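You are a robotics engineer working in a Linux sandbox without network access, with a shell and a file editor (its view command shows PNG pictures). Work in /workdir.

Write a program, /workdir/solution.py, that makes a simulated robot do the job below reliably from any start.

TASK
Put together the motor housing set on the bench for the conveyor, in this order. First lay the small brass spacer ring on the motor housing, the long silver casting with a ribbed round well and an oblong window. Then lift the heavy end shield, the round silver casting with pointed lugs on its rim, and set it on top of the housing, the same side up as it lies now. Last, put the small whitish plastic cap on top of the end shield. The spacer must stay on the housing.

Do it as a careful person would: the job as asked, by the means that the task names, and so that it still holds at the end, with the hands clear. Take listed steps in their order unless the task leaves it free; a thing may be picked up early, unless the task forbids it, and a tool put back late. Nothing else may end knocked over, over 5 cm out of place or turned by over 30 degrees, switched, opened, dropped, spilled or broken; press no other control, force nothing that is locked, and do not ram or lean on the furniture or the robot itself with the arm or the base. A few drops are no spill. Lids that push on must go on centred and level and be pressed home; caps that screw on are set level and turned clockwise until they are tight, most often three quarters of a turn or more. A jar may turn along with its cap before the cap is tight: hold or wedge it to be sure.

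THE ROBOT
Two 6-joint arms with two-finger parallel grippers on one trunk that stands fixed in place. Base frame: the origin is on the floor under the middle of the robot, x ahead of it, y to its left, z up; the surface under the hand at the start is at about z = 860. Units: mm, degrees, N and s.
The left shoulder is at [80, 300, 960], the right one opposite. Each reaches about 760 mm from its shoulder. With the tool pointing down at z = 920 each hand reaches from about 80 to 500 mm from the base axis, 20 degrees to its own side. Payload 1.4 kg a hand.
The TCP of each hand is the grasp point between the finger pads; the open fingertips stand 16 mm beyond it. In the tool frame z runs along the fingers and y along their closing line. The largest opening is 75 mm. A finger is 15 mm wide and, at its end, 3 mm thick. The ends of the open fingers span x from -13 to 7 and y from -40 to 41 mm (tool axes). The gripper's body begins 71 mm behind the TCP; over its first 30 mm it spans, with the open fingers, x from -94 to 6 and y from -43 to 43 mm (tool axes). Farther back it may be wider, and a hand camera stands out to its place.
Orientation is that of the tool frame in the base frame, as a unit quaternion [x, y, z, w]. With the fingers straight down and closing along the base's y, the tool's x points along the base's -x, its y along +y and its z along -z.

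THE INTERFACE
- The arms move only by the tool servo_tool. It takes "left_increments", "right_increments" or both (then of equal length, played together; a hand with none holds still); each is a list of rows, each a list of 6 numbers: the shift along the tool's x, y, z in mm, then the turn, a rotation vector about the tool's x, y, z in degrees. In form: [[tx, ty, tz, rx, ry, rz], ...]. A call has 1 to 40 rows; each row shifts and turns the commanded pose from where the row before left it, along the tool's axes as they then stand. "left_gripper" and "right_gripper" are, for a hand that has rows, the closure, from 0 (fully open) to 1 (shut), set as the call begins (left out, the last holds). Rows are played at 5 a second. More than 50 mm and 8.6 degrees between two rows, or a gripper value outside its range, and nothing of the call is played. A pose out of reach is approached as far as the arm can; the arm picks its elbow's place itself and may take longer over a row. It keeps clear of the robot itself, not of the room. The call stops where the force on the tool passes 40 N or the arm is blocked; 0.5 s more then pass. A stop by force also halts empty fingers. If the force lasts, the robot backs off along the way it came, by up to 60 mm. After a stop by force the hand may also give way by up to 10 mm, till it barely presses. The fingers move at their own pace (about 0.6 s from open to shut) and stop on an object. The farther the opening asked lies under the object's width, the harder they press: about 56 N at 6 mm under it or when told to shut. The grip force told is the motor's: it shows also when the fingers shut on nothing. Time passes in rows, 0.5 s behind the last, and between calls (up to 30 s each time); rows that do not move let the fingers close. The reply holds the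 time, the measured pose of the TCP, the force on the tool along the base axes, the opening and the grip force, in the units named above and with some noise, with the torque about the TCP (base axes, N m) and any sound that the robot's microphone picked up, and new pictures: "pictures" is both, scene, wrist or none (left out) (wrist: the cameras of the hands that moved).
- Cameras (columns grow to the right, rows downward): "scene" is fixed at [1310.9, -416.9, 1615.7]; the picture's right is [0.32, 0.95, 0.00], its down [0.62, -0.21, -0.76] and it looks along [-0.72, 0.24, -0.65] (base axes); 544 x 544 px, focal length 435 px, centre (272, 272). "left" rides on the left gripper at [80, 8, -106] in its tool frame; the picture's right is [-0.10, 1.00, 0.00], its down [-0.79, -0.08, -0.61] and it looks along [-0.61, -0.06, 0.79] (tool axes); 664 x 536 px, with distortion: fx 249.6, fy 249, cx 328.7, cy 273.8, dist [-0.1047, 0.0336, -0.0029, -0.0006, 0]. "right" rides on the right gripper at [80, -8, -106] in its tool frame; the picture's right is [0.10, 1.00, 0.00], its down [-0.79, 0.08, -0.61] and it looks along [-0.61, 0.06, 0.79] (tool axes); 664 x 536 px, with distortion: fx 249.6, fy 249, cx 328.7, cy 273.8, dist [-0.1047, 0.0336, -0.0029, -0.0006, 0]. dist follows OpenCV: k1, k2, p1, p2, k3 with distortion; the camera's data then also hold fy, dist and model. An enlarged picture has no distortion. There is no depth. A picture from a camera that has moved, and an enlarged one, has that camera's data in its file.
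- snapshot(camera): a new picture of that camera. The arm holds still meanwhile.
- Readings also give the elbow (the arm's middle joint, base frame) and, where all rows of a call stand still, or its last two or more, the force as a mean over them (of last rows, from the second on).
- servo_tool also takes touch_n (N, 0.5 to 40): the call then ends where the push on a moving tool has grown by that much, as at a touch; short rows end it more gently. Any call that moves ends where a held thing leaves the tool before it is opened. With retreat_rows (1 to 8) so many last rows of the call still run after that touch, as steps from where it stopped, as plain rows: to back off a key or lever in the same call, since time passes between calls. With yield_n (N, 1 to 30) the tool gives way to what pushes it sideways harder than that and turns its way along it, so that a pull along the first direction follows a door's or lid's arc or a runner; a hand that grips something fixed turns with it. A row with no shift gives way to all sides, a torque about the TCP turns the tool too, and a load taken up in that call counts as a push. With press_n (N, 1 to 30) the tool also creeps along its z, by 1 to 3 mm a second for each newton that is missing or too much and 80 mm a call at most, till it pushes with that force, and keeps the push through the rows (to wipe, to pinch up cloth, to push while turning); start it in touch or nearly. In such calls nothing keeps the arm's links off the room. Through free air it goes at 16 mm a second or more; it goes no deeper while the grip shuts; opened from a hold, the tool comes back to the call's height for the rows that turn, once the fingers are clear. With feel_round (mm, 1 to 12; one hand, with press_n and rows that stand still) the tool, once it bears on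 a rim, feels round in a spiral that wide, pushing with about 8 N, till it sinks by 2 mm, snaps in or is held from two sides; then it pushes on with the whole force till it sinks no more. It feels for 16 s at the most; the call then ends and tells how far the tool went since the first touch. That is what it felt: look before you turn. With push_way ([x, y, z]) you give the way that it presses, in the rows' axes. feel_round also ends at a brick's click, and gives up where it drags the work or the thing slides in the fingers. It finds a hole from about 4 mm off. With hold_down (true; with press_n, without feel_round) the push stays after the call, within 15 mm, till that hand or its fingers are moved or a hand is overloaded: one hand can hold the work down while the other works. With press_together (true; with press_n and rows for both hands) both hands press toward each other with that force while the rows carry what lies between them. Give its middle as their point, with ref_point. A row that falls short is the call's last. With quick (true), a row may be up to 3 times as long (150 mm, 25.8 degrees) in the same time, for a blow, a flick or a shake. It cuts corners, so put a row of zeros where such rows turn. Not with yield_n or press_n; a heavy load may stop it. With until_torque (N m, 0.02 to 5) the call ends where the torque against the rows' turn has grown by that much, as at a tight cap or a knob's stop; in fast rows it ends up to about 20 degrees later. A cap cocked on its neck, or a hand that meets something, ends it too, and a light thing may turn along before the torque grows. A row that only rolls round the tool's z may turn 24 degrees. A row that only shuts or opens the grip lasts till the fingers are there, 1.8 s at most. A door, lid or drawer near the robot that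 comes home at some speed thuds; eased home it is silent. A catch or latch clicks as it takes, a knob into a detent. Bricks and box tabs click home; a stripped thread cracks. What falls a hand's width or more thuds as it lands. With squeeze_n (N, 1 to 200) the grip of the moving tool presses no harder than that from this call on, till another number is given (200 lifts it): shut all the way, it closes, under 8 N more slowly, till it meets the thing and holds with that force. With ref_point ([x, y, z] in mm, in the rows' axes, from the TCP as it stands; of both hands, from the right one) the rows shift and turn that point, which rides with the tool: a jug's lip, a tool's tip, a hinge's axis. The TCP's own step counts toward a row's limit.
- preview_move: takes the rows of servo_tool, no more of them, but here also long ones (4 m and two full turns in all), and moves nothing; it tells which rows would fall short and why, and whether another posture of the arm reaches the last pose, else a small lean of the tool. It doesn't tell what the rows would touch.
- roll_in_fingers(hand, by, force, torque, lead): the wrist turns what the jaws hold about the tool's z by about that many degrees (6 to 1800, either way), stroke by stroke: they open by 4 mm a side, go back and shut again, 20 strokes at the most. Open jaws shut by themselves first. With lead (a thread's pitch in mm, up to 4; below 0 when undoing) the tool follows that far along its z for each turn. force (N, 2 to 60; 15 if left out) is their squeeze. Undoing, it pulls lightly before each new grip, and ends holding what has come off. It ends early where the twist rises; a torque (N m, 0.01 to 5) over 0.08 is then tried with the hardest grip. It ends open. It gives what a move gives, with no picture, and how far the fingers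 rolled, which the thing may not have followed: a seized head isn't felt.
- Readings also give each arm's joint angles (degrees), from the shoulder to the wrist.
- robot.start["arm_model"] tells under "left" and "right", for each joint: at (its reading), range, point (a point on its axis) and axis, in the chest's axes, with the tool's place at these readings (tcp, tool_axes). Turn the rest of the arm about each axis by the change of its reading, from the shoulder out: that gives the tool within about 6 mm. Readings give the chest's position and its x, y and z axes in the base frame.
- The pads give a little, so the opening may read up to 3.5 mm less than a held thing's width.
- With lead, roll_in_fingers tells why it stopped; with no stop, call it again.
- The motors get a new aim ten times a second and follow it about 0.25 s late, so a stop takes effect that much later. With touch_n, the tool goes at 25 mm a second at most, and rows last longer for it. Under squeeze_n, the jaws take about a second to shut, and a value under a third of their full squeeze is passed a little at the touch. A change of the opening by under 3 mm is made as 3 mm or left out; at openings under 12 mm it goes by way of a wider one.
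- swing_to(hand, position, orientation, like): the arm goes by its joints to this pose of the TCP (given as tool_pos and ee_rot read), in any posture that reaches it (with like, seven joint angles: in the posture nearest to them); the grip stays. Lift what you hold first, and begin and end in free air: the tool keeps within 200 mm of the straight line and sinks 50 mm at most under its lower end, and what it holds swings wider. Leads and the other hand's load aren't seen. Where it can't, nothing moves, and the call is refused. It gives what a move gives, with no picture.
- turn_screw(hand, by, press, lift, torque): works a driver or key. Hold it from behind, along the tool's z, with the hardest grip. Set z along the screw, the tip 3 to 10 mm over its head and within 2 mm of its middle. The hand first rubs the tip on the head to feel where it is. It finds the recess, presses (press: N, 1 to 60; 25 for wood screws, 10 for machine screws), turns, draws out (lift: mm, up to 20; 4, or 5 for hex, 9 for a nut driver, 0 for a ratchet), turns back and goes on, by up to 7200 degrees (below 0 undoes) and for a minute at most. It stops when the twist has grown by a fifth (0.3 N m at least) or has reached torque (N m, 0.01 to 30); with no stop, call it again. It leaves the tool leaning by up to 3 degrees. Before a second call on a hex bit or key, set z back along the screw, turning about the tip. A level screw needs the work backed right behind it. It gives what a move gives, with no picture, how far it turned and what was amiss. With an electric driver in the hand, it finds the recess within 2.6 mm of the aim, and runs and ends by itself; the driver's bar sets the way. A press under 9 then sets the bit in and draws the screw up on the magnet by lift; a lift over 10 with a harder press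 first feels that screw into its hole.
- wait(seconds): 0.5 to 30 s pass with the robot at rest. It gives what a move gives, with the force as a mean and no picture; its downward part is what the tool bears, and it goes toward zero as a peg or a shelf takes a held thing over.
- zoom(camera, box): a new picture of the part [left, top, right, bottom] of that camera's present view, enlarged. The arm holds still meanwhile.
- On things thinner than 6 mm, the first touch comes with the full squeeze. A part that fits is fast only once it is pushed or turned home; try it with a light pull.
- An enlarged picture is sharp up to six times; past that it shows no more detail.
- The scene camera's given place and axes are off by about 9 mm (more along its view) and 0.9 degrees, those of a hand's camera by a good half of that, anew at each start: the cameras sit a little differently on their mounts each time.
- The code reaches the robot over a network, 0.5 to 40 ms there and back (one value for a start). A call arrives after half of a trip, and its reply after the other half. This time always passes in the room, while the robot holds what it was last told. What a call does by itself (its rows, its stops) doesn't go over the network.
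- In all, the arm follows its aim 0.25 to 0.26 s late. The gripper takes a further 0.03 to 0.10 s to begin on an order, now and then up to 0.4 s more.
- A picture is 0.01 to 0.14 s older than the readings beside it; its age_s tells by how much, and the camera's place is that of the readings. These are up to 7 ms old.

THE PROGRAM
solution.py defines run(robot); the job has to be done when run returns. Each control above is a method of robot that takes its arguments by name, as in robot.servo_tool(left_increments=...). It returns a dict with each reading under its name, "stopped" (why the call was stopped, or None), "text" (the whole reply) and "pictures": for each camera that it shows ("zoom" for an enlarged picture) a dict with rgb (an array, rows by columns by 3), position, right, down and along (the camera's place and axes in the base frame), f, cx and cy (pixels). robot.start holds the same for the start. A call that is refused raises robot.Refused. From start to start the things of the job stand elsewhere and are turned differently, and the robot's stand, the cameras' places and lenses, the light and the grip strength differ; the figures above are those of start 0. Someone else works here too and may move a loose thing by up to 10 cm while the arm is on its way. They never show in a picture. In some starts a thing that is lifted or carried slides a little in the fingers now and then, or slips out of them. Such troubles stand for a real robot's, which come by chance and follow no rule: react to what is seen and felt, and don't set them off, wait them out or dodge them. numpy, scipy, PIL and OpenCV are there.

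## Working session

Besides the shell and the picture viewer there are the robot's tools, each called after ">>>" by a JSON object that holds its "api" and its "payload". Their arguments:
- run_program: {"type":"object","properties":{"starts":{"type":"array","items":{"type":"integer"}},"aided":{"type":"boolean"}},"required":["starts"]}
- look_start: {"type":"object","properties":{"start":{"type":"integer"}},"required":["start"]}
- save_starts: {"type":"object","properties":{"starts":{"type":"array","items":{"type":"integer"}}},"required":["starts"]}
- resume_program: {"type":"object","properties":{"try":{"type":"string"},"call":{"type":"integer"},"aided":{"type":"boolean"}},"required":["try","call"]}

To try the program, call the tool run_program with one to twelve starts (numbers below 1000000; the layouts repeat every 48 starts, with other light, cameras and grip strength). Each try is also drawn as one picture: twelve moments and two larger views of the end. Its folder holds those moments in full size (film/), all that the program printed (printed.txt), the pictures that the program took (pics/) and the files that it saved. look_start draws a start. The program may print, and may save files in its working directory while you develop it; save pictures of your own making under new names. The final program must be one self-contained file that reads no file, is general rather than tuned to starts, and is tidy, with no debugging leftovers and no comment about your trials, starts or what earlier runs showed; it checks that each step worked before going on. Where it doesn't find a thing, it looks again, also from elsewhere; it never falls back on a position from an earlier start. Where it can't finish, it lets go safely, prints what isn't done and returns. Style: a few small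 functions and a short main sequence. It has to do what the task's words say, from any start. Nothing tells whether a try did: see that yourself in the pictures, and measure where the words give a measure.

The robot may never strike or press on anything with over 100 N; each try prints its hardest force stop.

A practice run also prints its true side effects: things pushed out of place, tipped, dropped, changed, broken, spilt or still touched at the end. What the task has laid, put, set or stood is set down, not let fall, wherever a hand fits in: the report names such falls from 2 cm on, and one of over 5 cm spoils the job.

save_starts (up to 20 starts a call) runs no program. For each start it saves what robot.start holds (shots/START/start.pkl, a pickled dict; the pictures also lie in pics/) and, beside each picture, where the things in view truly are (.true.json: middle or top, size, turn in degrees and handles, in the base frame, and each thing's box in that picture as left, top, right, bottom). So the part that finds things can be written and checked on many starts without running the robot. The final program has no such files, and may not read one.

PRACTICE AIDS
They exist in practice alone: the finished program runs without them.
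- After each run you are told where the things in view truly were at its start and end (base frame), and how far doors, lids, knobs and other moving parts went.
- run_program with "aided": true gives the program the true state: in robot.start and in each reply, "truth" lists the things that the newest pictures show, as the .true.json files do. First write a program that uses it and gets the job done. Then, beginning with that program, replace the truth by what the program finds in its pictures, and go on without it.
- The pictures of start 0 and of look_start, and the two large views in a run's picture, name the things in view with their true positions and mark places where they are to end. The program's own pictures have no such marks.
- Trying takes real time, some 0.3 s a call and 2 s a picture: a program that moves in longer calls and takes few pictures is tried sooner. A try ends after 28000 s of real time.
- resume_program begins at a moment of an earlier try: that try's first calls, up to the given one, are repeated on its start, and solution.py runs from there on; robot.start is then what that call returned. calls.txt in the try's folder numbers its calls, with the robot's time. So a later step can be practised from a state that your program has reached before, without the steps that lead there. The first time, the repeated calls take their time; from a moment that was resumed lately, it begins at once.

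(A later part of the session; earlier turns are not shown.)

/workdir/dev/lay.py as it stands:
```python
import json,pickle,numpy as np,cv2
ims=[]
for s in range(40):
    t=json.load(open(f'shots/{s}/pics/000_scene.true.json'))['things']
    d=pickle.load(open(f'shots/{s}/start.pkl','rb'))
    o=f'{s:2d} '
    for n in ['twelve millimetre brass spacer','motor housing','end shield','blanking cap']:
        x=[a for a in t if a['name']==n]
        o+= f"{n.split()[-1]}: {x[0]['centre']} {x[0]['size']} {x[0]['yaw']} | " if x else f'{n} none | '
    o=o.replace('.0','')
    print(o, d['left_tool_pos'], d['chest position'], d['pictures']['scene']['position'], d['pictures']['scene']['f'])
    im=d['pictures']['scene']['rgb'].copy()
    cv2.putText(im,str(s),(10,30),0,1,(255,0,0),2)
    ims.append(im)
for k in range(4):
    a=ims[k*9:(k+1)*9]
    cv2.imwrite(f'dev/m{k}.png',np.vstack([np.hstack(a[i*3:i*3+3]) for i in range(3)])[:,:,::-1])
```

View /workdir/dev/m0.png

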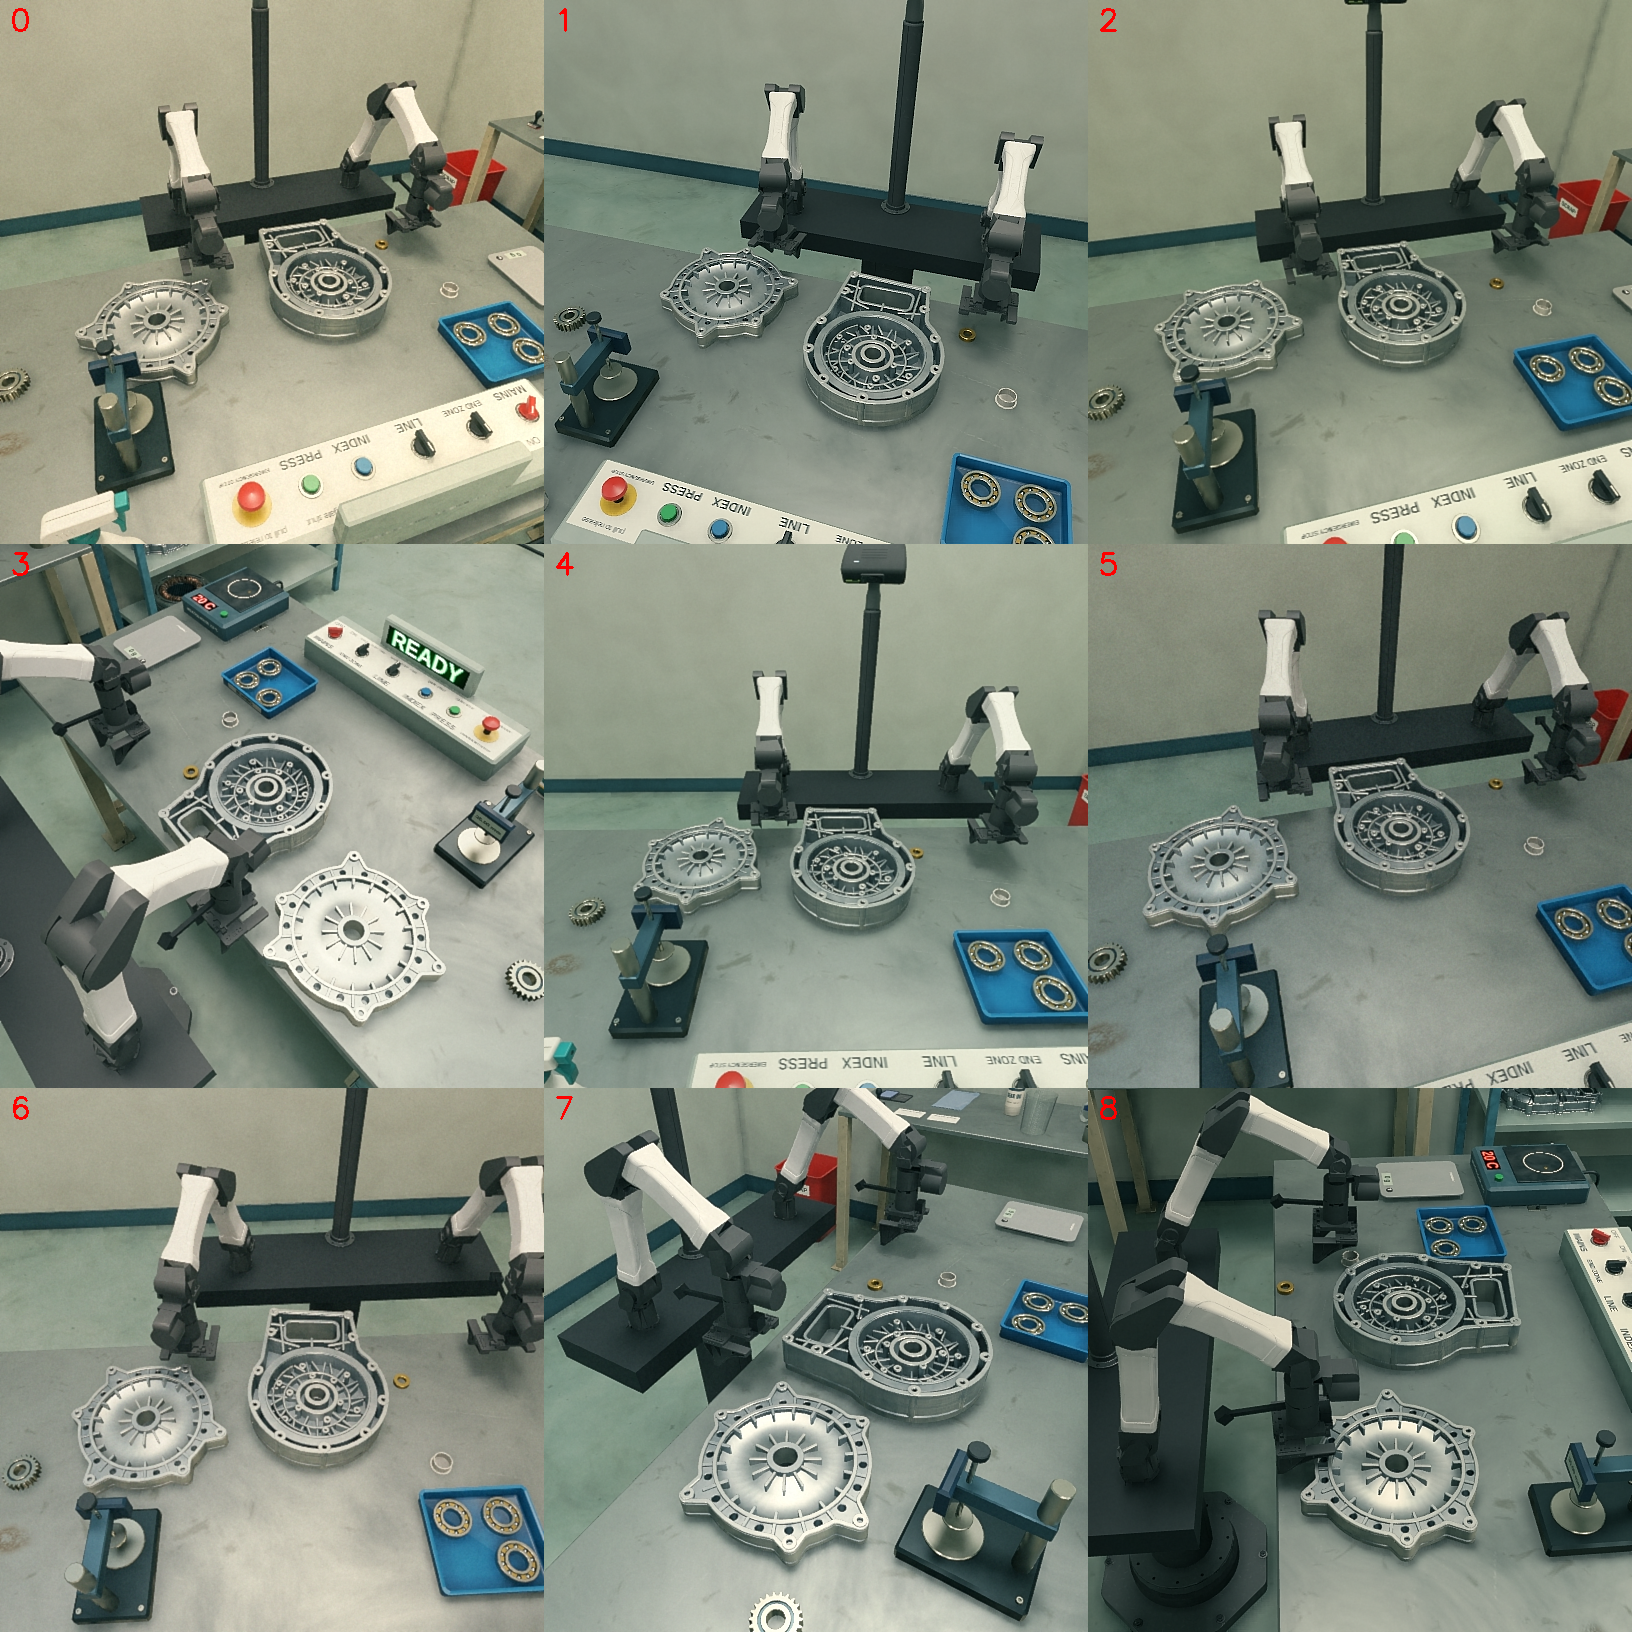

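View /workdir/dev/m1.png

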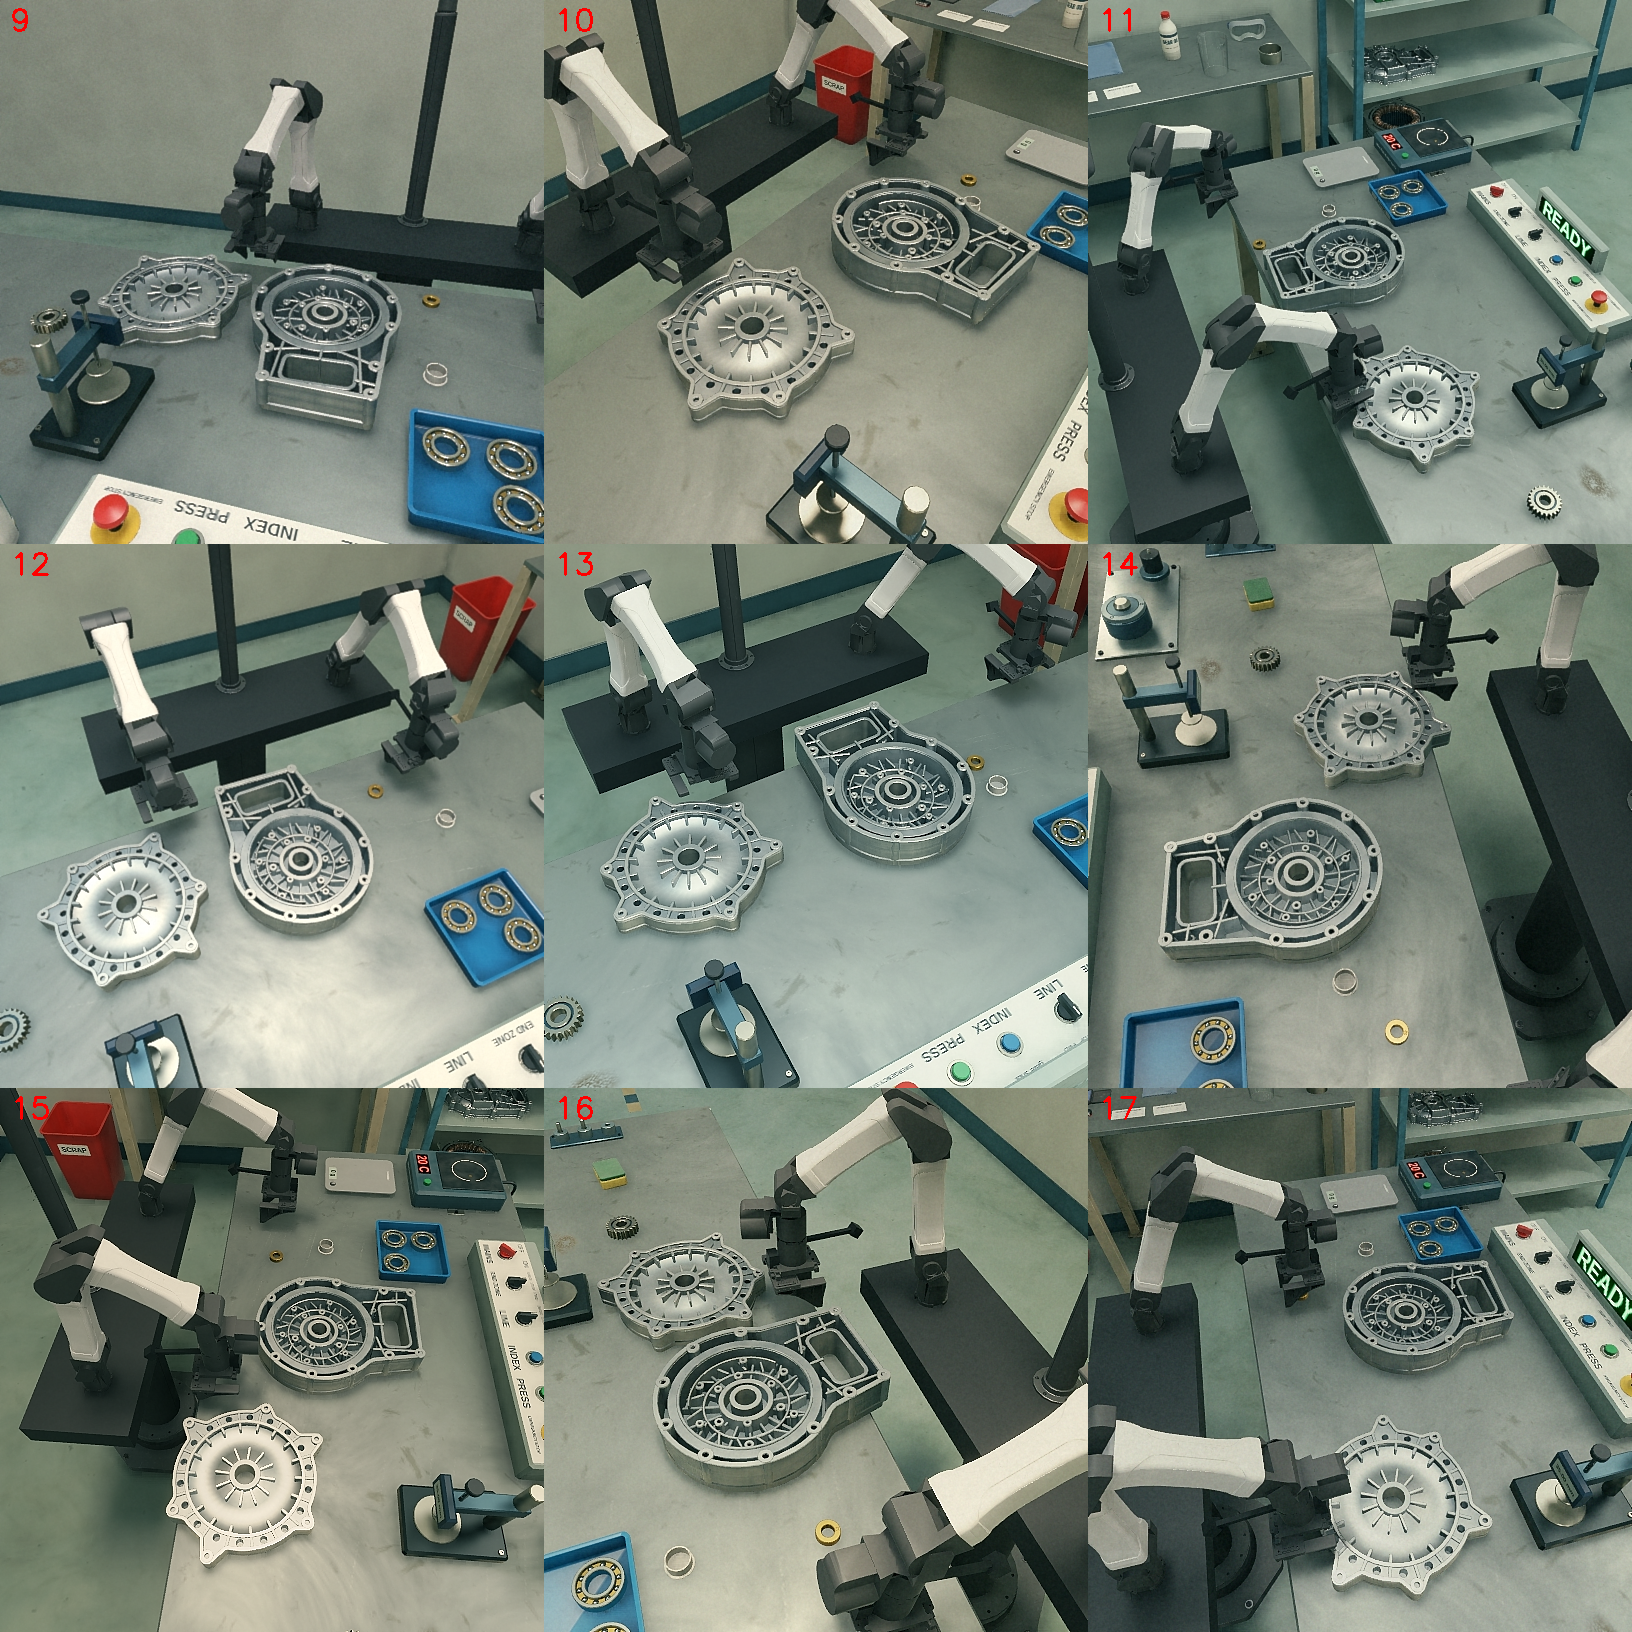

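>>> {"api": "look_start", "payload": {"start": 8}}

```text
time: 0.0
left_tool_pos: [399.2, 297.5, 885.1]
left_ee_rot: [0.005, 1.0, -0.003, 0.005]
left_contact_force: [-0.5, -0.2, 0.0]
left_ft_torque: [-0.01, -0.01, -0.01]
left_grip_width: 74.9
left_grip_force: 0.1
left_joint angles: [0.3, 26.7, 0.0, 93.2, 59.5, 89.7, -0.3]
left_elbow: [197.9, 298.8, 1196.0]
right_tool_pos: [307.0, -298.4, 884.4]
right_ee_rot: [-0.004, 1.0, 0.004, 0.003]
right_contact_force: [0.0, 0.3, -0.2]
right_ft_torque: [-0.03, -0.01, -0.06]
right_grip_width: 74.9
right_grip_force: 0.1
right_joint angles: [0.2, 8.0, 0.0, 118.3, 53.4, 89.6, -0.3]
right_elbow: [117.0, -299.9, 1221.1]
chest position: [-0.1, 0.2, 959.9]
chest axes: [[1.0, 0.0, 0.0], [0.0, 1.0, 0.0], [0.0, 0.0, 1.0]]
pictures: runs/003_start8/pics/000_scene.png, runs/003_start8/pics/000_right.png, runs/003_start8/pics/000_left.png
```

View /workdir/runs/003_start8/pics/000_scene.png

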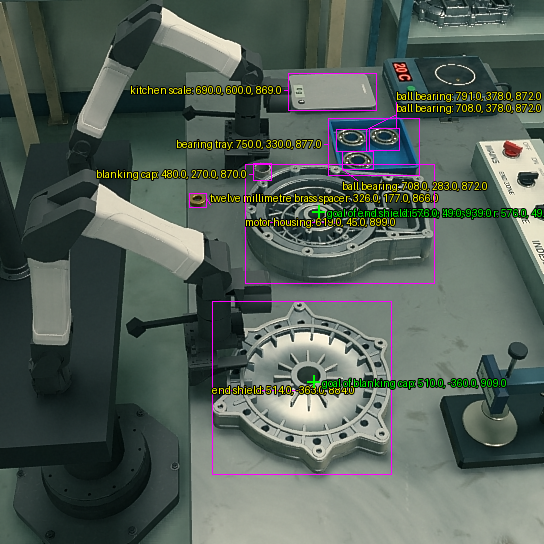

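View /workdir/dev/m2.png

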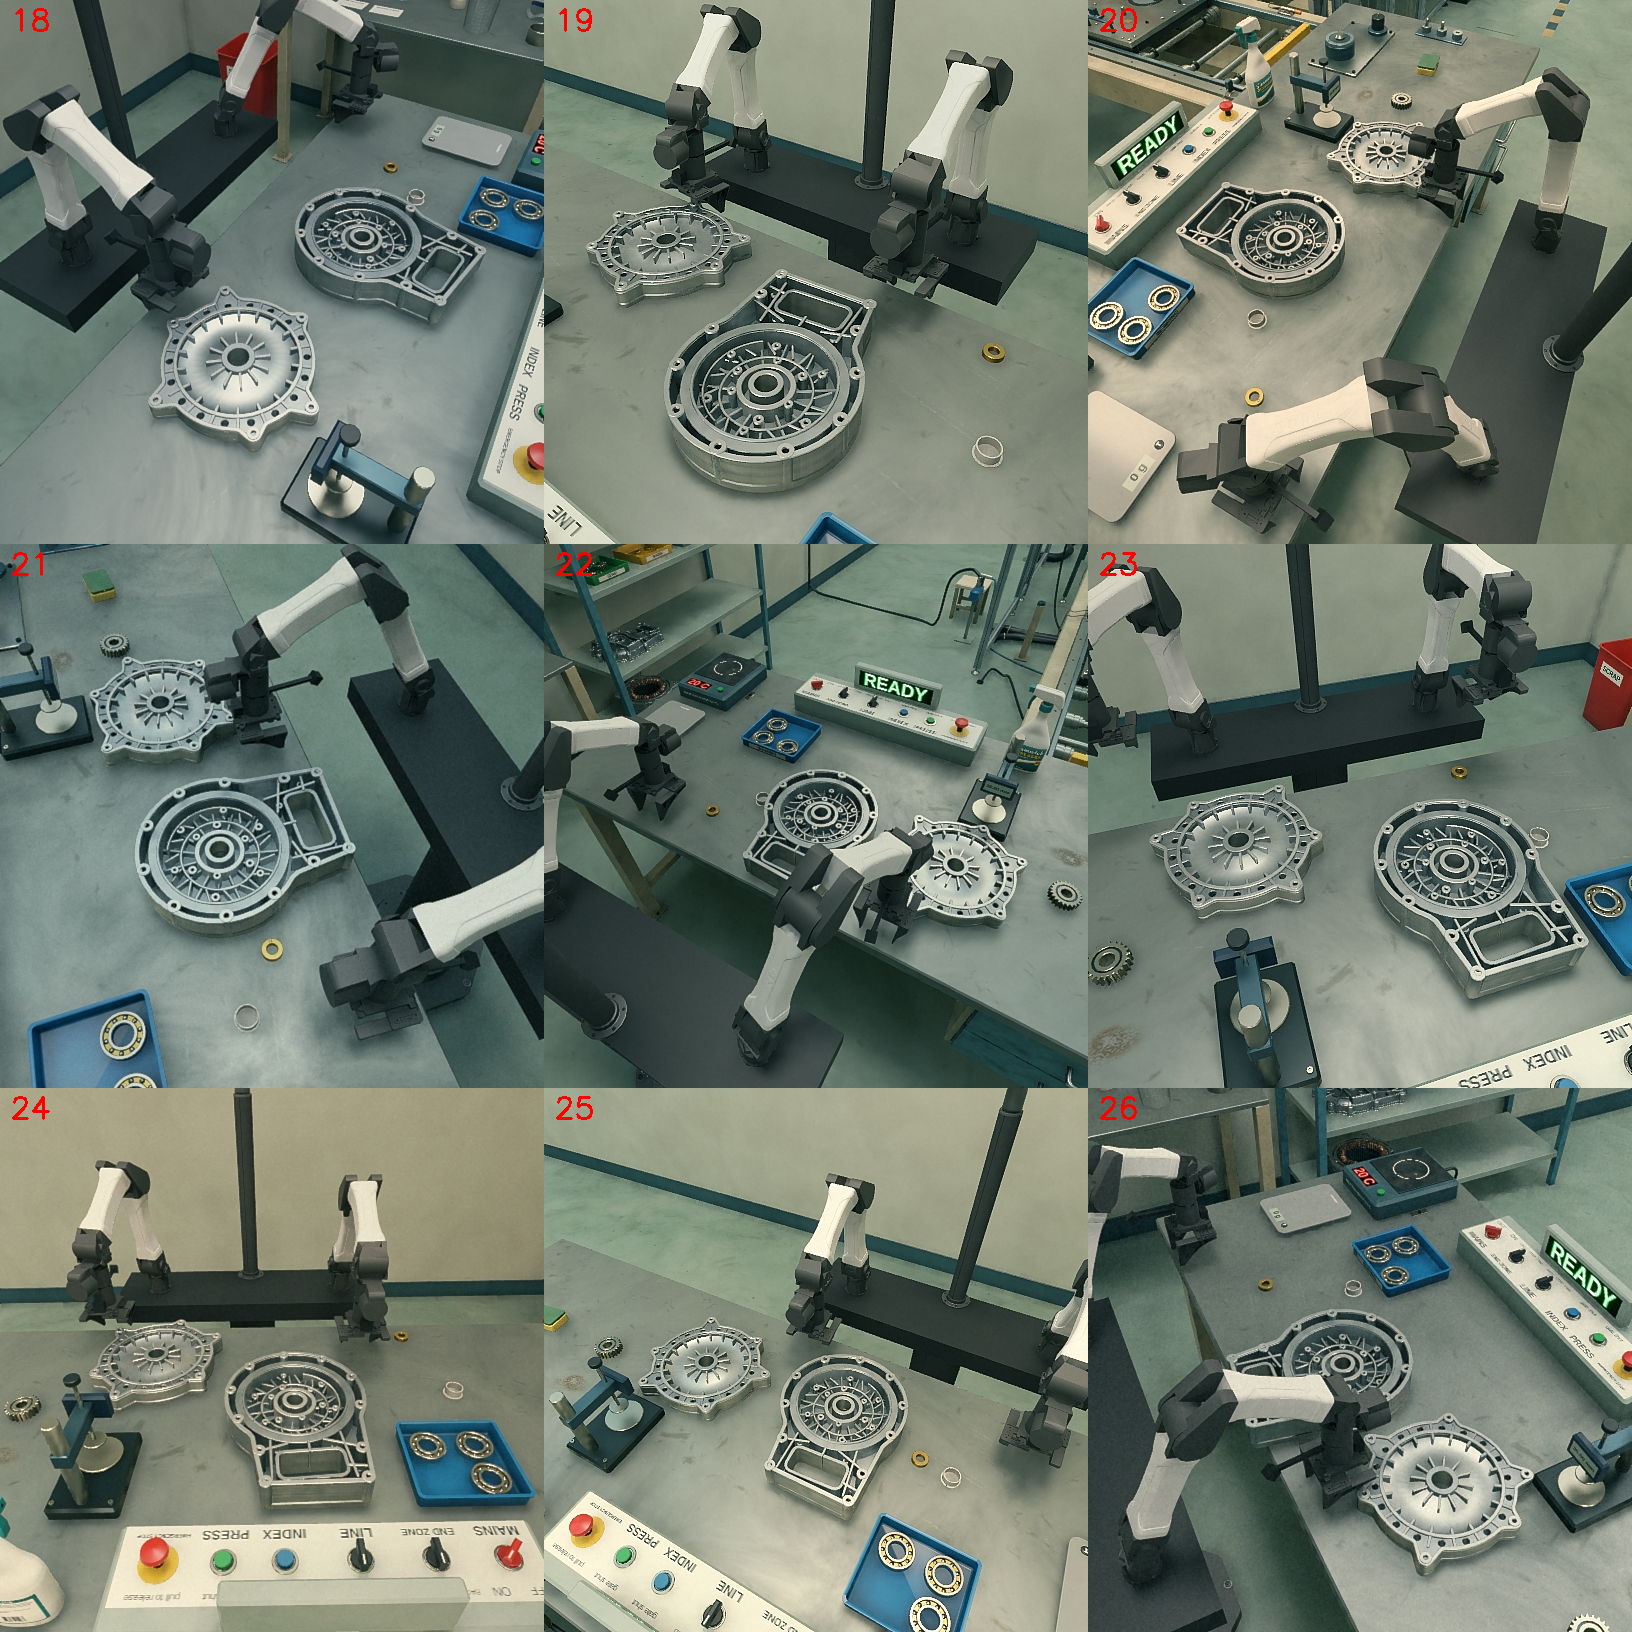

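```bash
cd /workdir; cat > solution.py <<'E'
import numpy as np
from scipy.spatial.transform import Rotation as Rot
def proj(p,P):
    d=np.array(P)-p['position']
    return p['cx']+p['f']*d@p['right']/(d@p['along']), p['cy']+p['f']*d@p['down']/(d@p['along'])
def run(robot):
    s=robot.start
    print(s.keys())
    for t in s['truth']:
        print(t)
    for t in s['truth']:
        if t['name'] in('twelve millimetre brass spacer','motor housing','end shield','blanking cap'):
            u,v=proj(s['pictures']['scene'],t['centre'])
            b=t['box']
            h=max(b[2]-b[0],b[3]-b[1],90)/2+4
            u,v=(b[0]+b[2])/2,(b[1]+b[3])/2
            r=robot.zoom(camera='scene',box=[int(u-h),int(v-h),int(u+h),int(v+h)])
            print({k:(v if k!='rgb' else v.shape) for k,v in r['pictures']['zoom'].items()})
            print(r['text'])
    for i in range(4):
        r=robot.servo_tool(left_increments=[[0,0,-20,0,0,0]]*3,right_increments=[[0,0,-20,0,0,0]]*3)
        print(r['text'])
    for i in range(3):
        r=robot.servo_tool(left_increments=[[0,0,0,0,0,0]]*3,right_increments=[[0,0,0,0,0,0]]*3)
        print(r['time'],r['left_tool_pos'],r['right_tool_pos'],r['left_contact_force'])
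    r=robot.servo_tool(left_increments=[[0,0,0,0,0,0]]*1,right_increments=[[0,0,0,0,0,0]]*1,pictures='both')
    print(r.keys())
    r=robot.preview_move(left_increments=[[-500,0,0,0,0,0]])
    print(r)
E
```

```text
(no output)
```

>>> {"api": "save_starts", "payload": {"starts": [40,41,42,43,44,45,46,47]}}

```text
shots/40: start.pkl, pics/000_scene.true.json, pics/000_right.true.json, pics/000_left.true.json
shots/41: start.pkl, pics/000_scene.true.json, pics/000_right.true.json, pics/000_left.true.json
shots/42: start.pkl, pics/000_scene.true.json, pics/000_right.true.json, pics/000_left.true.json
shots/43: start.pkl, pics/000_scene.true.json, pics/000_right.true.json, pics/000_left.true.json
shots/44: start.pkl, pics/000_scene.true.json, pics/000_right.true.json, pics/000_left.true.json
shots/45: start.pkl, pics/000_scene.true.json, pics/000_right.true.json, pics/000_left.true.json
shots/46: start.pkl, pics/000_scene.true.json, pics/000_right.true.json, pics/000_left.true.json
shots/47: start.pkl, pics/000_scene.true.json, pics/000_right.true.json, pics/000_left.true.json
```

>>> {"api": "run_program", "payload": {"starts": [19], "aided": true}}

```text
start 19: the program crashed; ended at 0 s after 0 calls; force stops 0; side effects: none; picture: runs/005_start19/film.png
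truly, at the start (base frame, mm): twelve millimetre brass spacer middle [373.0, 494.0, 866.0], turned -73.0 degrees; motor housing middle [645.0, 240.0, 899.0], turned 8.0 degrees; end shield middle [490.0, -179.0, 884.0], turned 52.0 degrees; blanking cap middle [570.0, 562.0, 870.0], turned -5.0 degrees; steel pinion middle [640.0, -500.0, 871.0], turned -90.0 degrees
truly, at the end (base frame, mm): twelve millimetre brass spacer middle [373.0, 494.0, 866.0], turned -73.0 degrees; motor housing middle [645.0, 240.0, 899.0], turned 8.0 degrees; end shield middle [490.0, -179.0, 884.0], turned 52.0 degrees; blanking cap middle [570.0, 562.0, 870.0], turned -5.0 degrees; steel pinion middle [640.0, -500.0, 871.0], turned -90.0 degrees
dict_keys(['stopped', 'text', 'time', 'left_tool_pos', 'left_ee_rot', 'left_contact_force', 'left_ft_torque', 'left_grip_width', 'left_grip_force', 'left_joint angles', 'left_elbow', 'right_tool_pos', 'right_ee_rot', 'right_contact_force', 'right_ft_torque', 'right_grip_width', 'right_grip_force', 'right_joint angles', 'right_elbow', 'chest position', 'chest axes', 'truth', 'pictures', 'arm_model'])
{'name': 'twelve millimetre brass spacer', 'centre': [373.0, 494.0, 866.0], 'size': [38.0, 38.0, 12.0], 'yaw': -73.0, 'tilt': 0, 'foot_top_z': [860.0, 872.0]}
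{'name': 'motor housing', 'centre': [645.0, 240.0, 899.0], 'size': [382.0, 296.0, 78.0], 'yaw': 8.0, 'tilt': 0, 'foot_top_z': [860.0, 938.0]}
{'name': 'end shield', 'centre': [490.0, -179.0, 884.0], 'size': [295.0, 334.0, 48.0], 'yaw': 52.0, 'tilt': 0, 'foot_top_z': [860.0, 908.0]}
{'name': 'blanking cap', 'centre': [570.0, 562.0, 870.0], 'size': [44.0, 43.0, 20.0], 'yaw': -5.0, 'tilt': 0, 'foot_top_z': [860.0, 880.0]}
{'name': 'steel pinion', 'centre': [640.0, -500.0, 871.0], 'size': [72.0, 72.0, 22.0], 'yaw': -90.0, 'tilt': 0, 'foot_top_z': [860.0, 882.0]}
Traceback (most recent call last):
  File "solution.py", line 14, in run
    b=t['box']
      ~^^^^^^^
KeyError: 'box'
```

```bash
cd /workdir; sed -i "s/            b=t\['box'\]/            h=max(48,t['size'][1]*0.6*s['pictures']['scene']['f']\/np.linalg.norm(np.array(t['centre'])-s['pictures']['scene']['position']))/; /h=max(b/d; /u,v=(b/d" solution.py; sed -i 's/range(40)/range(48)/' dev/lay.py; python3 dev/lay.py | tail -8
```

```text
40 spacer: [415, 298, 866] [38, 38, 12] 158 | housing: [668, 37, 899] [382, 296, 78] 178 | shield: [552, -361, 884] [295, 334, 48] -46 | cap: [621, 290, 870] [44, 43, 20] 168 |  [396.0, 299.8, 888.0] [0.1, 0.0, 960.0] [ -13.  -694.6 1658.9] 414.1
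41 spacer: [473, 247, 866] [38, 38, 12] -89 | housing: [486, -20, 899] [382, 296, 78] 0 | shield: [549, -426, 884] [295, 334, 48] 164 | cap: [635, 227, 870] [44, 43, 20] -94 |  [396.9, 301.2, 883.5] [-0.1, 0.1, 960.0] [  50.3 -636.9 1790. ] 444.7
42 spacer: [464, 333, 866] [38, 38, 12] -145 | housing: [712, 120, 899] [382, 296, 78] -178 | shield: [563, -281, 884] [295, 334, 48] 28 | cap: [760, 315, 870] [44, 43, 20] 104 |  [314.4, 550.5, 888.7] [-0.1, -0.1, 959.8] [ 710.4  800.9 1703.3] 558.3
43 spacer: [488, 201, 866] [38, 38, 12] -79 | housing: [468, -20, 899] [382, 296, 78] 0 | shield: [565, -391, 884] [295, 334, 48] -1 | cap: [567, 298, 870] [44, 43, 20] -102 |  [397.0, 298.8, 885.3] [-0.0, 0.1, 960.1] [ 251.3 -982.8 1996.2] 747.3
44 spacer: [612, 105, 866] [38, 38, 12] -170 | housing: [584, -136, 899] [382, 296, 78] -4 | shield: [480, -482, 884] [295, 334, 48] -86 | cap: [655, 215, 870] [44, 43, 20] 19 |  [397.3, 299.0, 884.5] [-0.2, 0.1, 960.0] [1182.5 -470.  1637.3] 473.0
45 spacer: [505, 275, 866] [38, 38, 12] -9 | housing: [556, 29, 899] [382, 296, 78] 178 | shield: [548, -370, 884] [295, 334, 48] -12 | cap: [666, 311, 870] [44, 43, 20] -169 |  [340.3, 520.9, 886.7] [-0.2, -0.0, 959.9] [1267.4 -261.6 1704.6] 463.8
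46 spacer: [518, 291, 866] [38, 38, 12] 74 | housing: [622, -19, 899] [382, 296, 78] -177 | shield: [492, -391, 884] [295, 334, 48] 170 | cap: [689, 193, 870] [44, 43, 20] 101 |  [354.2, 504.2, 887.0] [-0.0, -0.2, 960.0] [1133.6 -931.8 1902.4] 747.3
47 spacer: [389, 252, 866] [38, 38, 12] -175 | housing: [507, -53, 899] [382, 296, 78] 177 | shield: [514, -460, 884] [295, 334, 48] 14 | cap: [614, 263, 870] [44, 43, 20] -71 |  [306.2, 300.4, 885.1] [-0.1, -0.0, 960.0] [1199.6 -592.9 1528.4] 487.0
```

>>> {"api": "run_program", "payload": {"starts": [19], "aided": true}}

```text
start 19: the program ran to its end; ended at 8 s after 13 calls; force stops 0; side effects: none; picture: runs/006_start19/film.png
truly, at the start (base frame, mm): twelve millimetre brass spacer middle [373.0, 494.0, 866.0], turned -73.0 degrees; motor housing middle [645.0, 240.0, 899.0], turned 8.0 degrees; end shield middle [490.0, -179.0, 884.0], turned 52.0 degrees; blanking cap middle [570.0, 562.0, 870.0], turned -5.0 degrees; steel pinion middle [640.0, -500.0, 871.0], turned -90.0 degrees
truly, at the end (base frame, mm): twelve millimetre brass spacer middle [373.0, 494.0, 866.0], turned -73.0 degrees; motor housing middle [645.0, 240.0, 899.0], turned 8.0 degrees; end shield middle [490.0, -179.0, 884.0], turned 52.0 degrees; blanking cap middle [570.0, 562.0, 870.0], turned -5.0 degrees
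m can: row 1 (row 1: joint 4 at its end (1 is at the shoulder); short by 20.0 mm and 0.0 degrees)
right_tool_pos: [297.9, -245.6, 1032.1]
right_ee_rot: [0.0, 1.0, 0.002, -0.001]
right_contact_force: [-2.8, -0.6, -2.7]
right_ft_torque: [0.0, 0.01, -0.02]
right_grip_width: 74.9
right_grip_force: 0.0
right_joint angles: [10.8, 4.3, 0.0, 88.2, 87.6, 89.8, 10.9]
right_elbow: [99.0, -291.9, 1223.1]
right hand out of reach, approached as far as the arm can: row 1 (row 1: joint 4 at its end (1 is at the shoulder); short by 20.0 mm and 0.0 degrees)
left joints allow a turn about the tool's z of: [120.0, -120.0]
right joints allow a turn about the tool's z of: [100.0, -130.0]
chest position: [0.1, -0.0, 960.0]
chest axes: [[1.0, 0.0, 0.0], [0.0, 1.0, 0.0], [0.0, 0.0, 1.0]]
5.0 [303.7, 300.6, 1033.4] [297.9, -245.6, 1032.2] [-2.2, -0.5, -2.9]
6.1 [303.7, 300.6, 1033.4] [297.9, -245.6, 1032.2] [-3.8, -0.4, -1.5]
7.2 [303.8, 300.6, 1033.4] [298.0, -245.6, 1032.2] [-3.3, 0.4, -3.2]
dict_keys(['stopped', 'text', 'time', 'left_tool_pos', 'left_ee_rot', 'left_contact_force', 'left_mean force', 'left_ft_torque', 'left_grip_width', 'left_grip_force', 'left_joint angles', 'left_elbow', 'right_tool_pos', 'right_ee_rot', 'right_contact_force', 'right_mean force', 'right_ft_torque', 'right_grip_width', 'right_grip_force', 'right_joint angles', 'right_elbow', "left joints allow a turn about the tool's z of", "right joints allow a turn about the tool's z of", 'chest position', 'chest axes', 'truth', 'pictures'])
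{'stopped': None, 'text': 'left hand would fall short: row 1 (row 1: joint 4 at its end (1 is at the shoulder); short by 480.0 mm and 0.0 degrees; no clear posture reaches the last pose from here)', 'left hand would fall short': 'row 1 (row 1: joint 4 at its end (1 is at the shoulder); short by 480.0 mm and 0.0 degrees; no clear posture reaches the last pose from here)', 'truth': [{'name': 'twelve millimetre brass spacer', 'centre': [373.0, 494.0, 866.0], 'size': [38.0, 38.0, 12.0], 'yaw': -73.0, 'tilt': 0, 'foot_top_z': [860.0, 872.0]}, {'name': 'motor housing', 'centre': [645.0, 240.0, 899.0], 'size': [382.0, 296.0, 78.0], 'yaw': 8.0, 'tilt': 0, 'foot_top_z': [860.0, 938.0]}, {'name': 'end shield', 'centre': [490.0, -179.0, 884.0], 'size': [295.0, 334.0, 48.0], 'yaw': 52.0, 'tilt': 0, 'foot_top_z': [860.0, 908.0]}, {'name': 'blanking cap', 'centre': [570.0, 562.0, 870.0], 'size': [44.0, 43.0, 20.0], 'yaw': -5.0, 'tilt': 0, 'foot_top_z': [860.0, 880.0]}], 'pictures': {}}
```

```bash
cd /workdir; ls runs/006_start19 runs/006_start19/*/; cat runs/006_start19/calls.txt | cut -c1-200; grep -v "^{'name" runs/006_start19/printed.txt | sed -n '2,22p' | cut -c1-400; grep -E "tool_pos" runs/006_start19/printed.txt | cut -c1-100|tail -12; python3 -c "
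import cv2,numpy as np,glob
f=sorted(glob.glob('runs/006_start19/pics/*zoom*.png'));print(f)
a=[cv2.imread(x) for x in f];print([x.shape for x in a])
cv2.imwrite('dev/v.png',np.vstack([np.hstack(a[:2]),np.hstack(a[2:4])]))
"
```

```text
runs/006_start19:
calls.txt
film
film.png
pics
printed.txt
solution.py

runs/006_start19/film/:
00_0s.png
01_0s.png
02_5s.png
03_5s.png
04_5s.png
05_5s.png
06_8s.png
07_8s.png
08_8s.png
09_8s.png
10_8s.png
11_8s.png

runs/006_start19/pics/:
000_left.json
000_left.png
000_right.json
000_right.png
000_scene.json
000_scene.png
001_zoom.json
001_zoom.png
002_zoom.json
002_zoom.png
003_zoom.json
003_zoom.png
004_zoom.json
004_zoom.png
013_left.json
013_left.png
013_right.json
013_right.png
013_scene.json
013_scene.png
1 0.0 s zoom
2 0.0 s zoom
3 0.1 s zoom
4 0.1 s zoom
5 1.2 s servo_tool
6 2.3 s servo_tool
7 3.2 s servo_tool
8 3.9 s servo_tool
9 5.0 s servo_tool
10 6.1 s servo_tool
11 7.2 s servo_tool
12 8.0 s servo_tool
13 8.0 s preview_move
{'position': array([1121.4,  647.6, 1576.2]), 'right': array([-0.578,  0.816,  0.   ]), 'down': array([ 0.4981,  0.3528, -0.7921]), 'along': array([-0.6464, -0.4578, -0.6103]), 'f': 3223.9, 'cx': -725.3, 'cy': -170.0, 'age_s': 0.111, 'rgb': (544, 544, 3)}
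5.67 times; it has an f, cx and cy of its own
{'position': array([1121.4,  647.6, 1576.2]), 'right': array([-0.578,  0.816,  0.   ]), 'down': array([ 0.4981,  0.3528, -0.7921]), 'along': array([-0.6464, -0.4578, -0.6103]), 'f': 1413.2, 'cx': 362.7, 'cy': 32.3, 'age_s': 0.121, 'rgb': (544, 544, 3)}
2.48 times; it has an f, cx and cy of its own
{'position': array([1121.4,  647.6, 1576.2]), 'right': array([-0.578,  0.816,  0.   ]), 'down': array([ 0.4981,  0.3528, -0.7921]), 'along': array([-0.6464, -0.4578, -0.6103]), 'f': 1691.2, 'cx': 706.0, 'cy': 353.7, 'age_s': 0.065, 'rgb': (544, 544, 3)}
2.97 times; it has an f, cx and cy of its own
{'position': array([1121.4,  647.6, 1576.2]), 'right': array([-0.578,  0.816,  0.   ]), 'down': array([ 0.4981,  0.3528, -0.7921]), 'along': array([-0.6464, -0.4578, -0.6103]), 'f': 3223.9, 'cx': -697.0, 'cy': -719.7, 'age_s': 0.075, 'rgb': (544, 544, 3)}
5.67 times; it has an f, cx and cy of its own
time: 1.2
left_tool_pos: [303.3, 300.4, 939.7]
left_ee_rot: [0.0, 1.0, -0.003, -0.006]
left_contact_force: [-1.4, -0.5, -2.4]
left_ft_torque: [0.04, -0.07, 0.01]
left_grip_width: 74.9
left_grip_force: 0.1
left_joint angles: [-0.2, 4.8, 0.0, 108.9, 67.0, 89.7, -0.2]
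left_elbow: [102.0, 300.0, 1223.1]
right_tool_pos: [295.5, -246.1, 939.5]
right_ee_rot: [0.001, 1.0, 0.0, -0.01]
right_contact_force: [0.3, -0.8, -2.2]
right_ft_torque: [0.03, -0.04, 0.0]
dict_keys(['stopped', 'text', 'time', 'left_tool_pos', 'left_ee_rot', 'left_contact_force', 'left_ft
left_tool_pos: [303.3, 300.4, 939.7]
right_tool_pos: [295.5, -246.1, 939.5]
left_tool_pos: [304.3, 300.6, 999.8]
right_tool_pos: [298.2, -245.5, 1001.8]
left_tool_pos: [303.6, 300.3, 1032.4]
right_tool_pos: [297.9, -245.9, 1032.1]
left_tool_pos: [303.6, 300.6, 1033.4]
right_tool_pos: [297.9, -245.6, 1032.1]
dict_keys(['stopped', 'text', 'time', 'left_tool_pos', 'left_ee_rot', 'left_contact_force', 'left_me
['runs/006_start19/pics/001_zoom.png', 'runs/006_start19/pics/002_zoom.png', 'runs/006_start19/pics/003_zoom.png', 'runs/006_start19/pics/004_zoom.png']
[(544, 544, 3), (544, 544, 3), (544, 544, 3), (544, 544, 3)]
```

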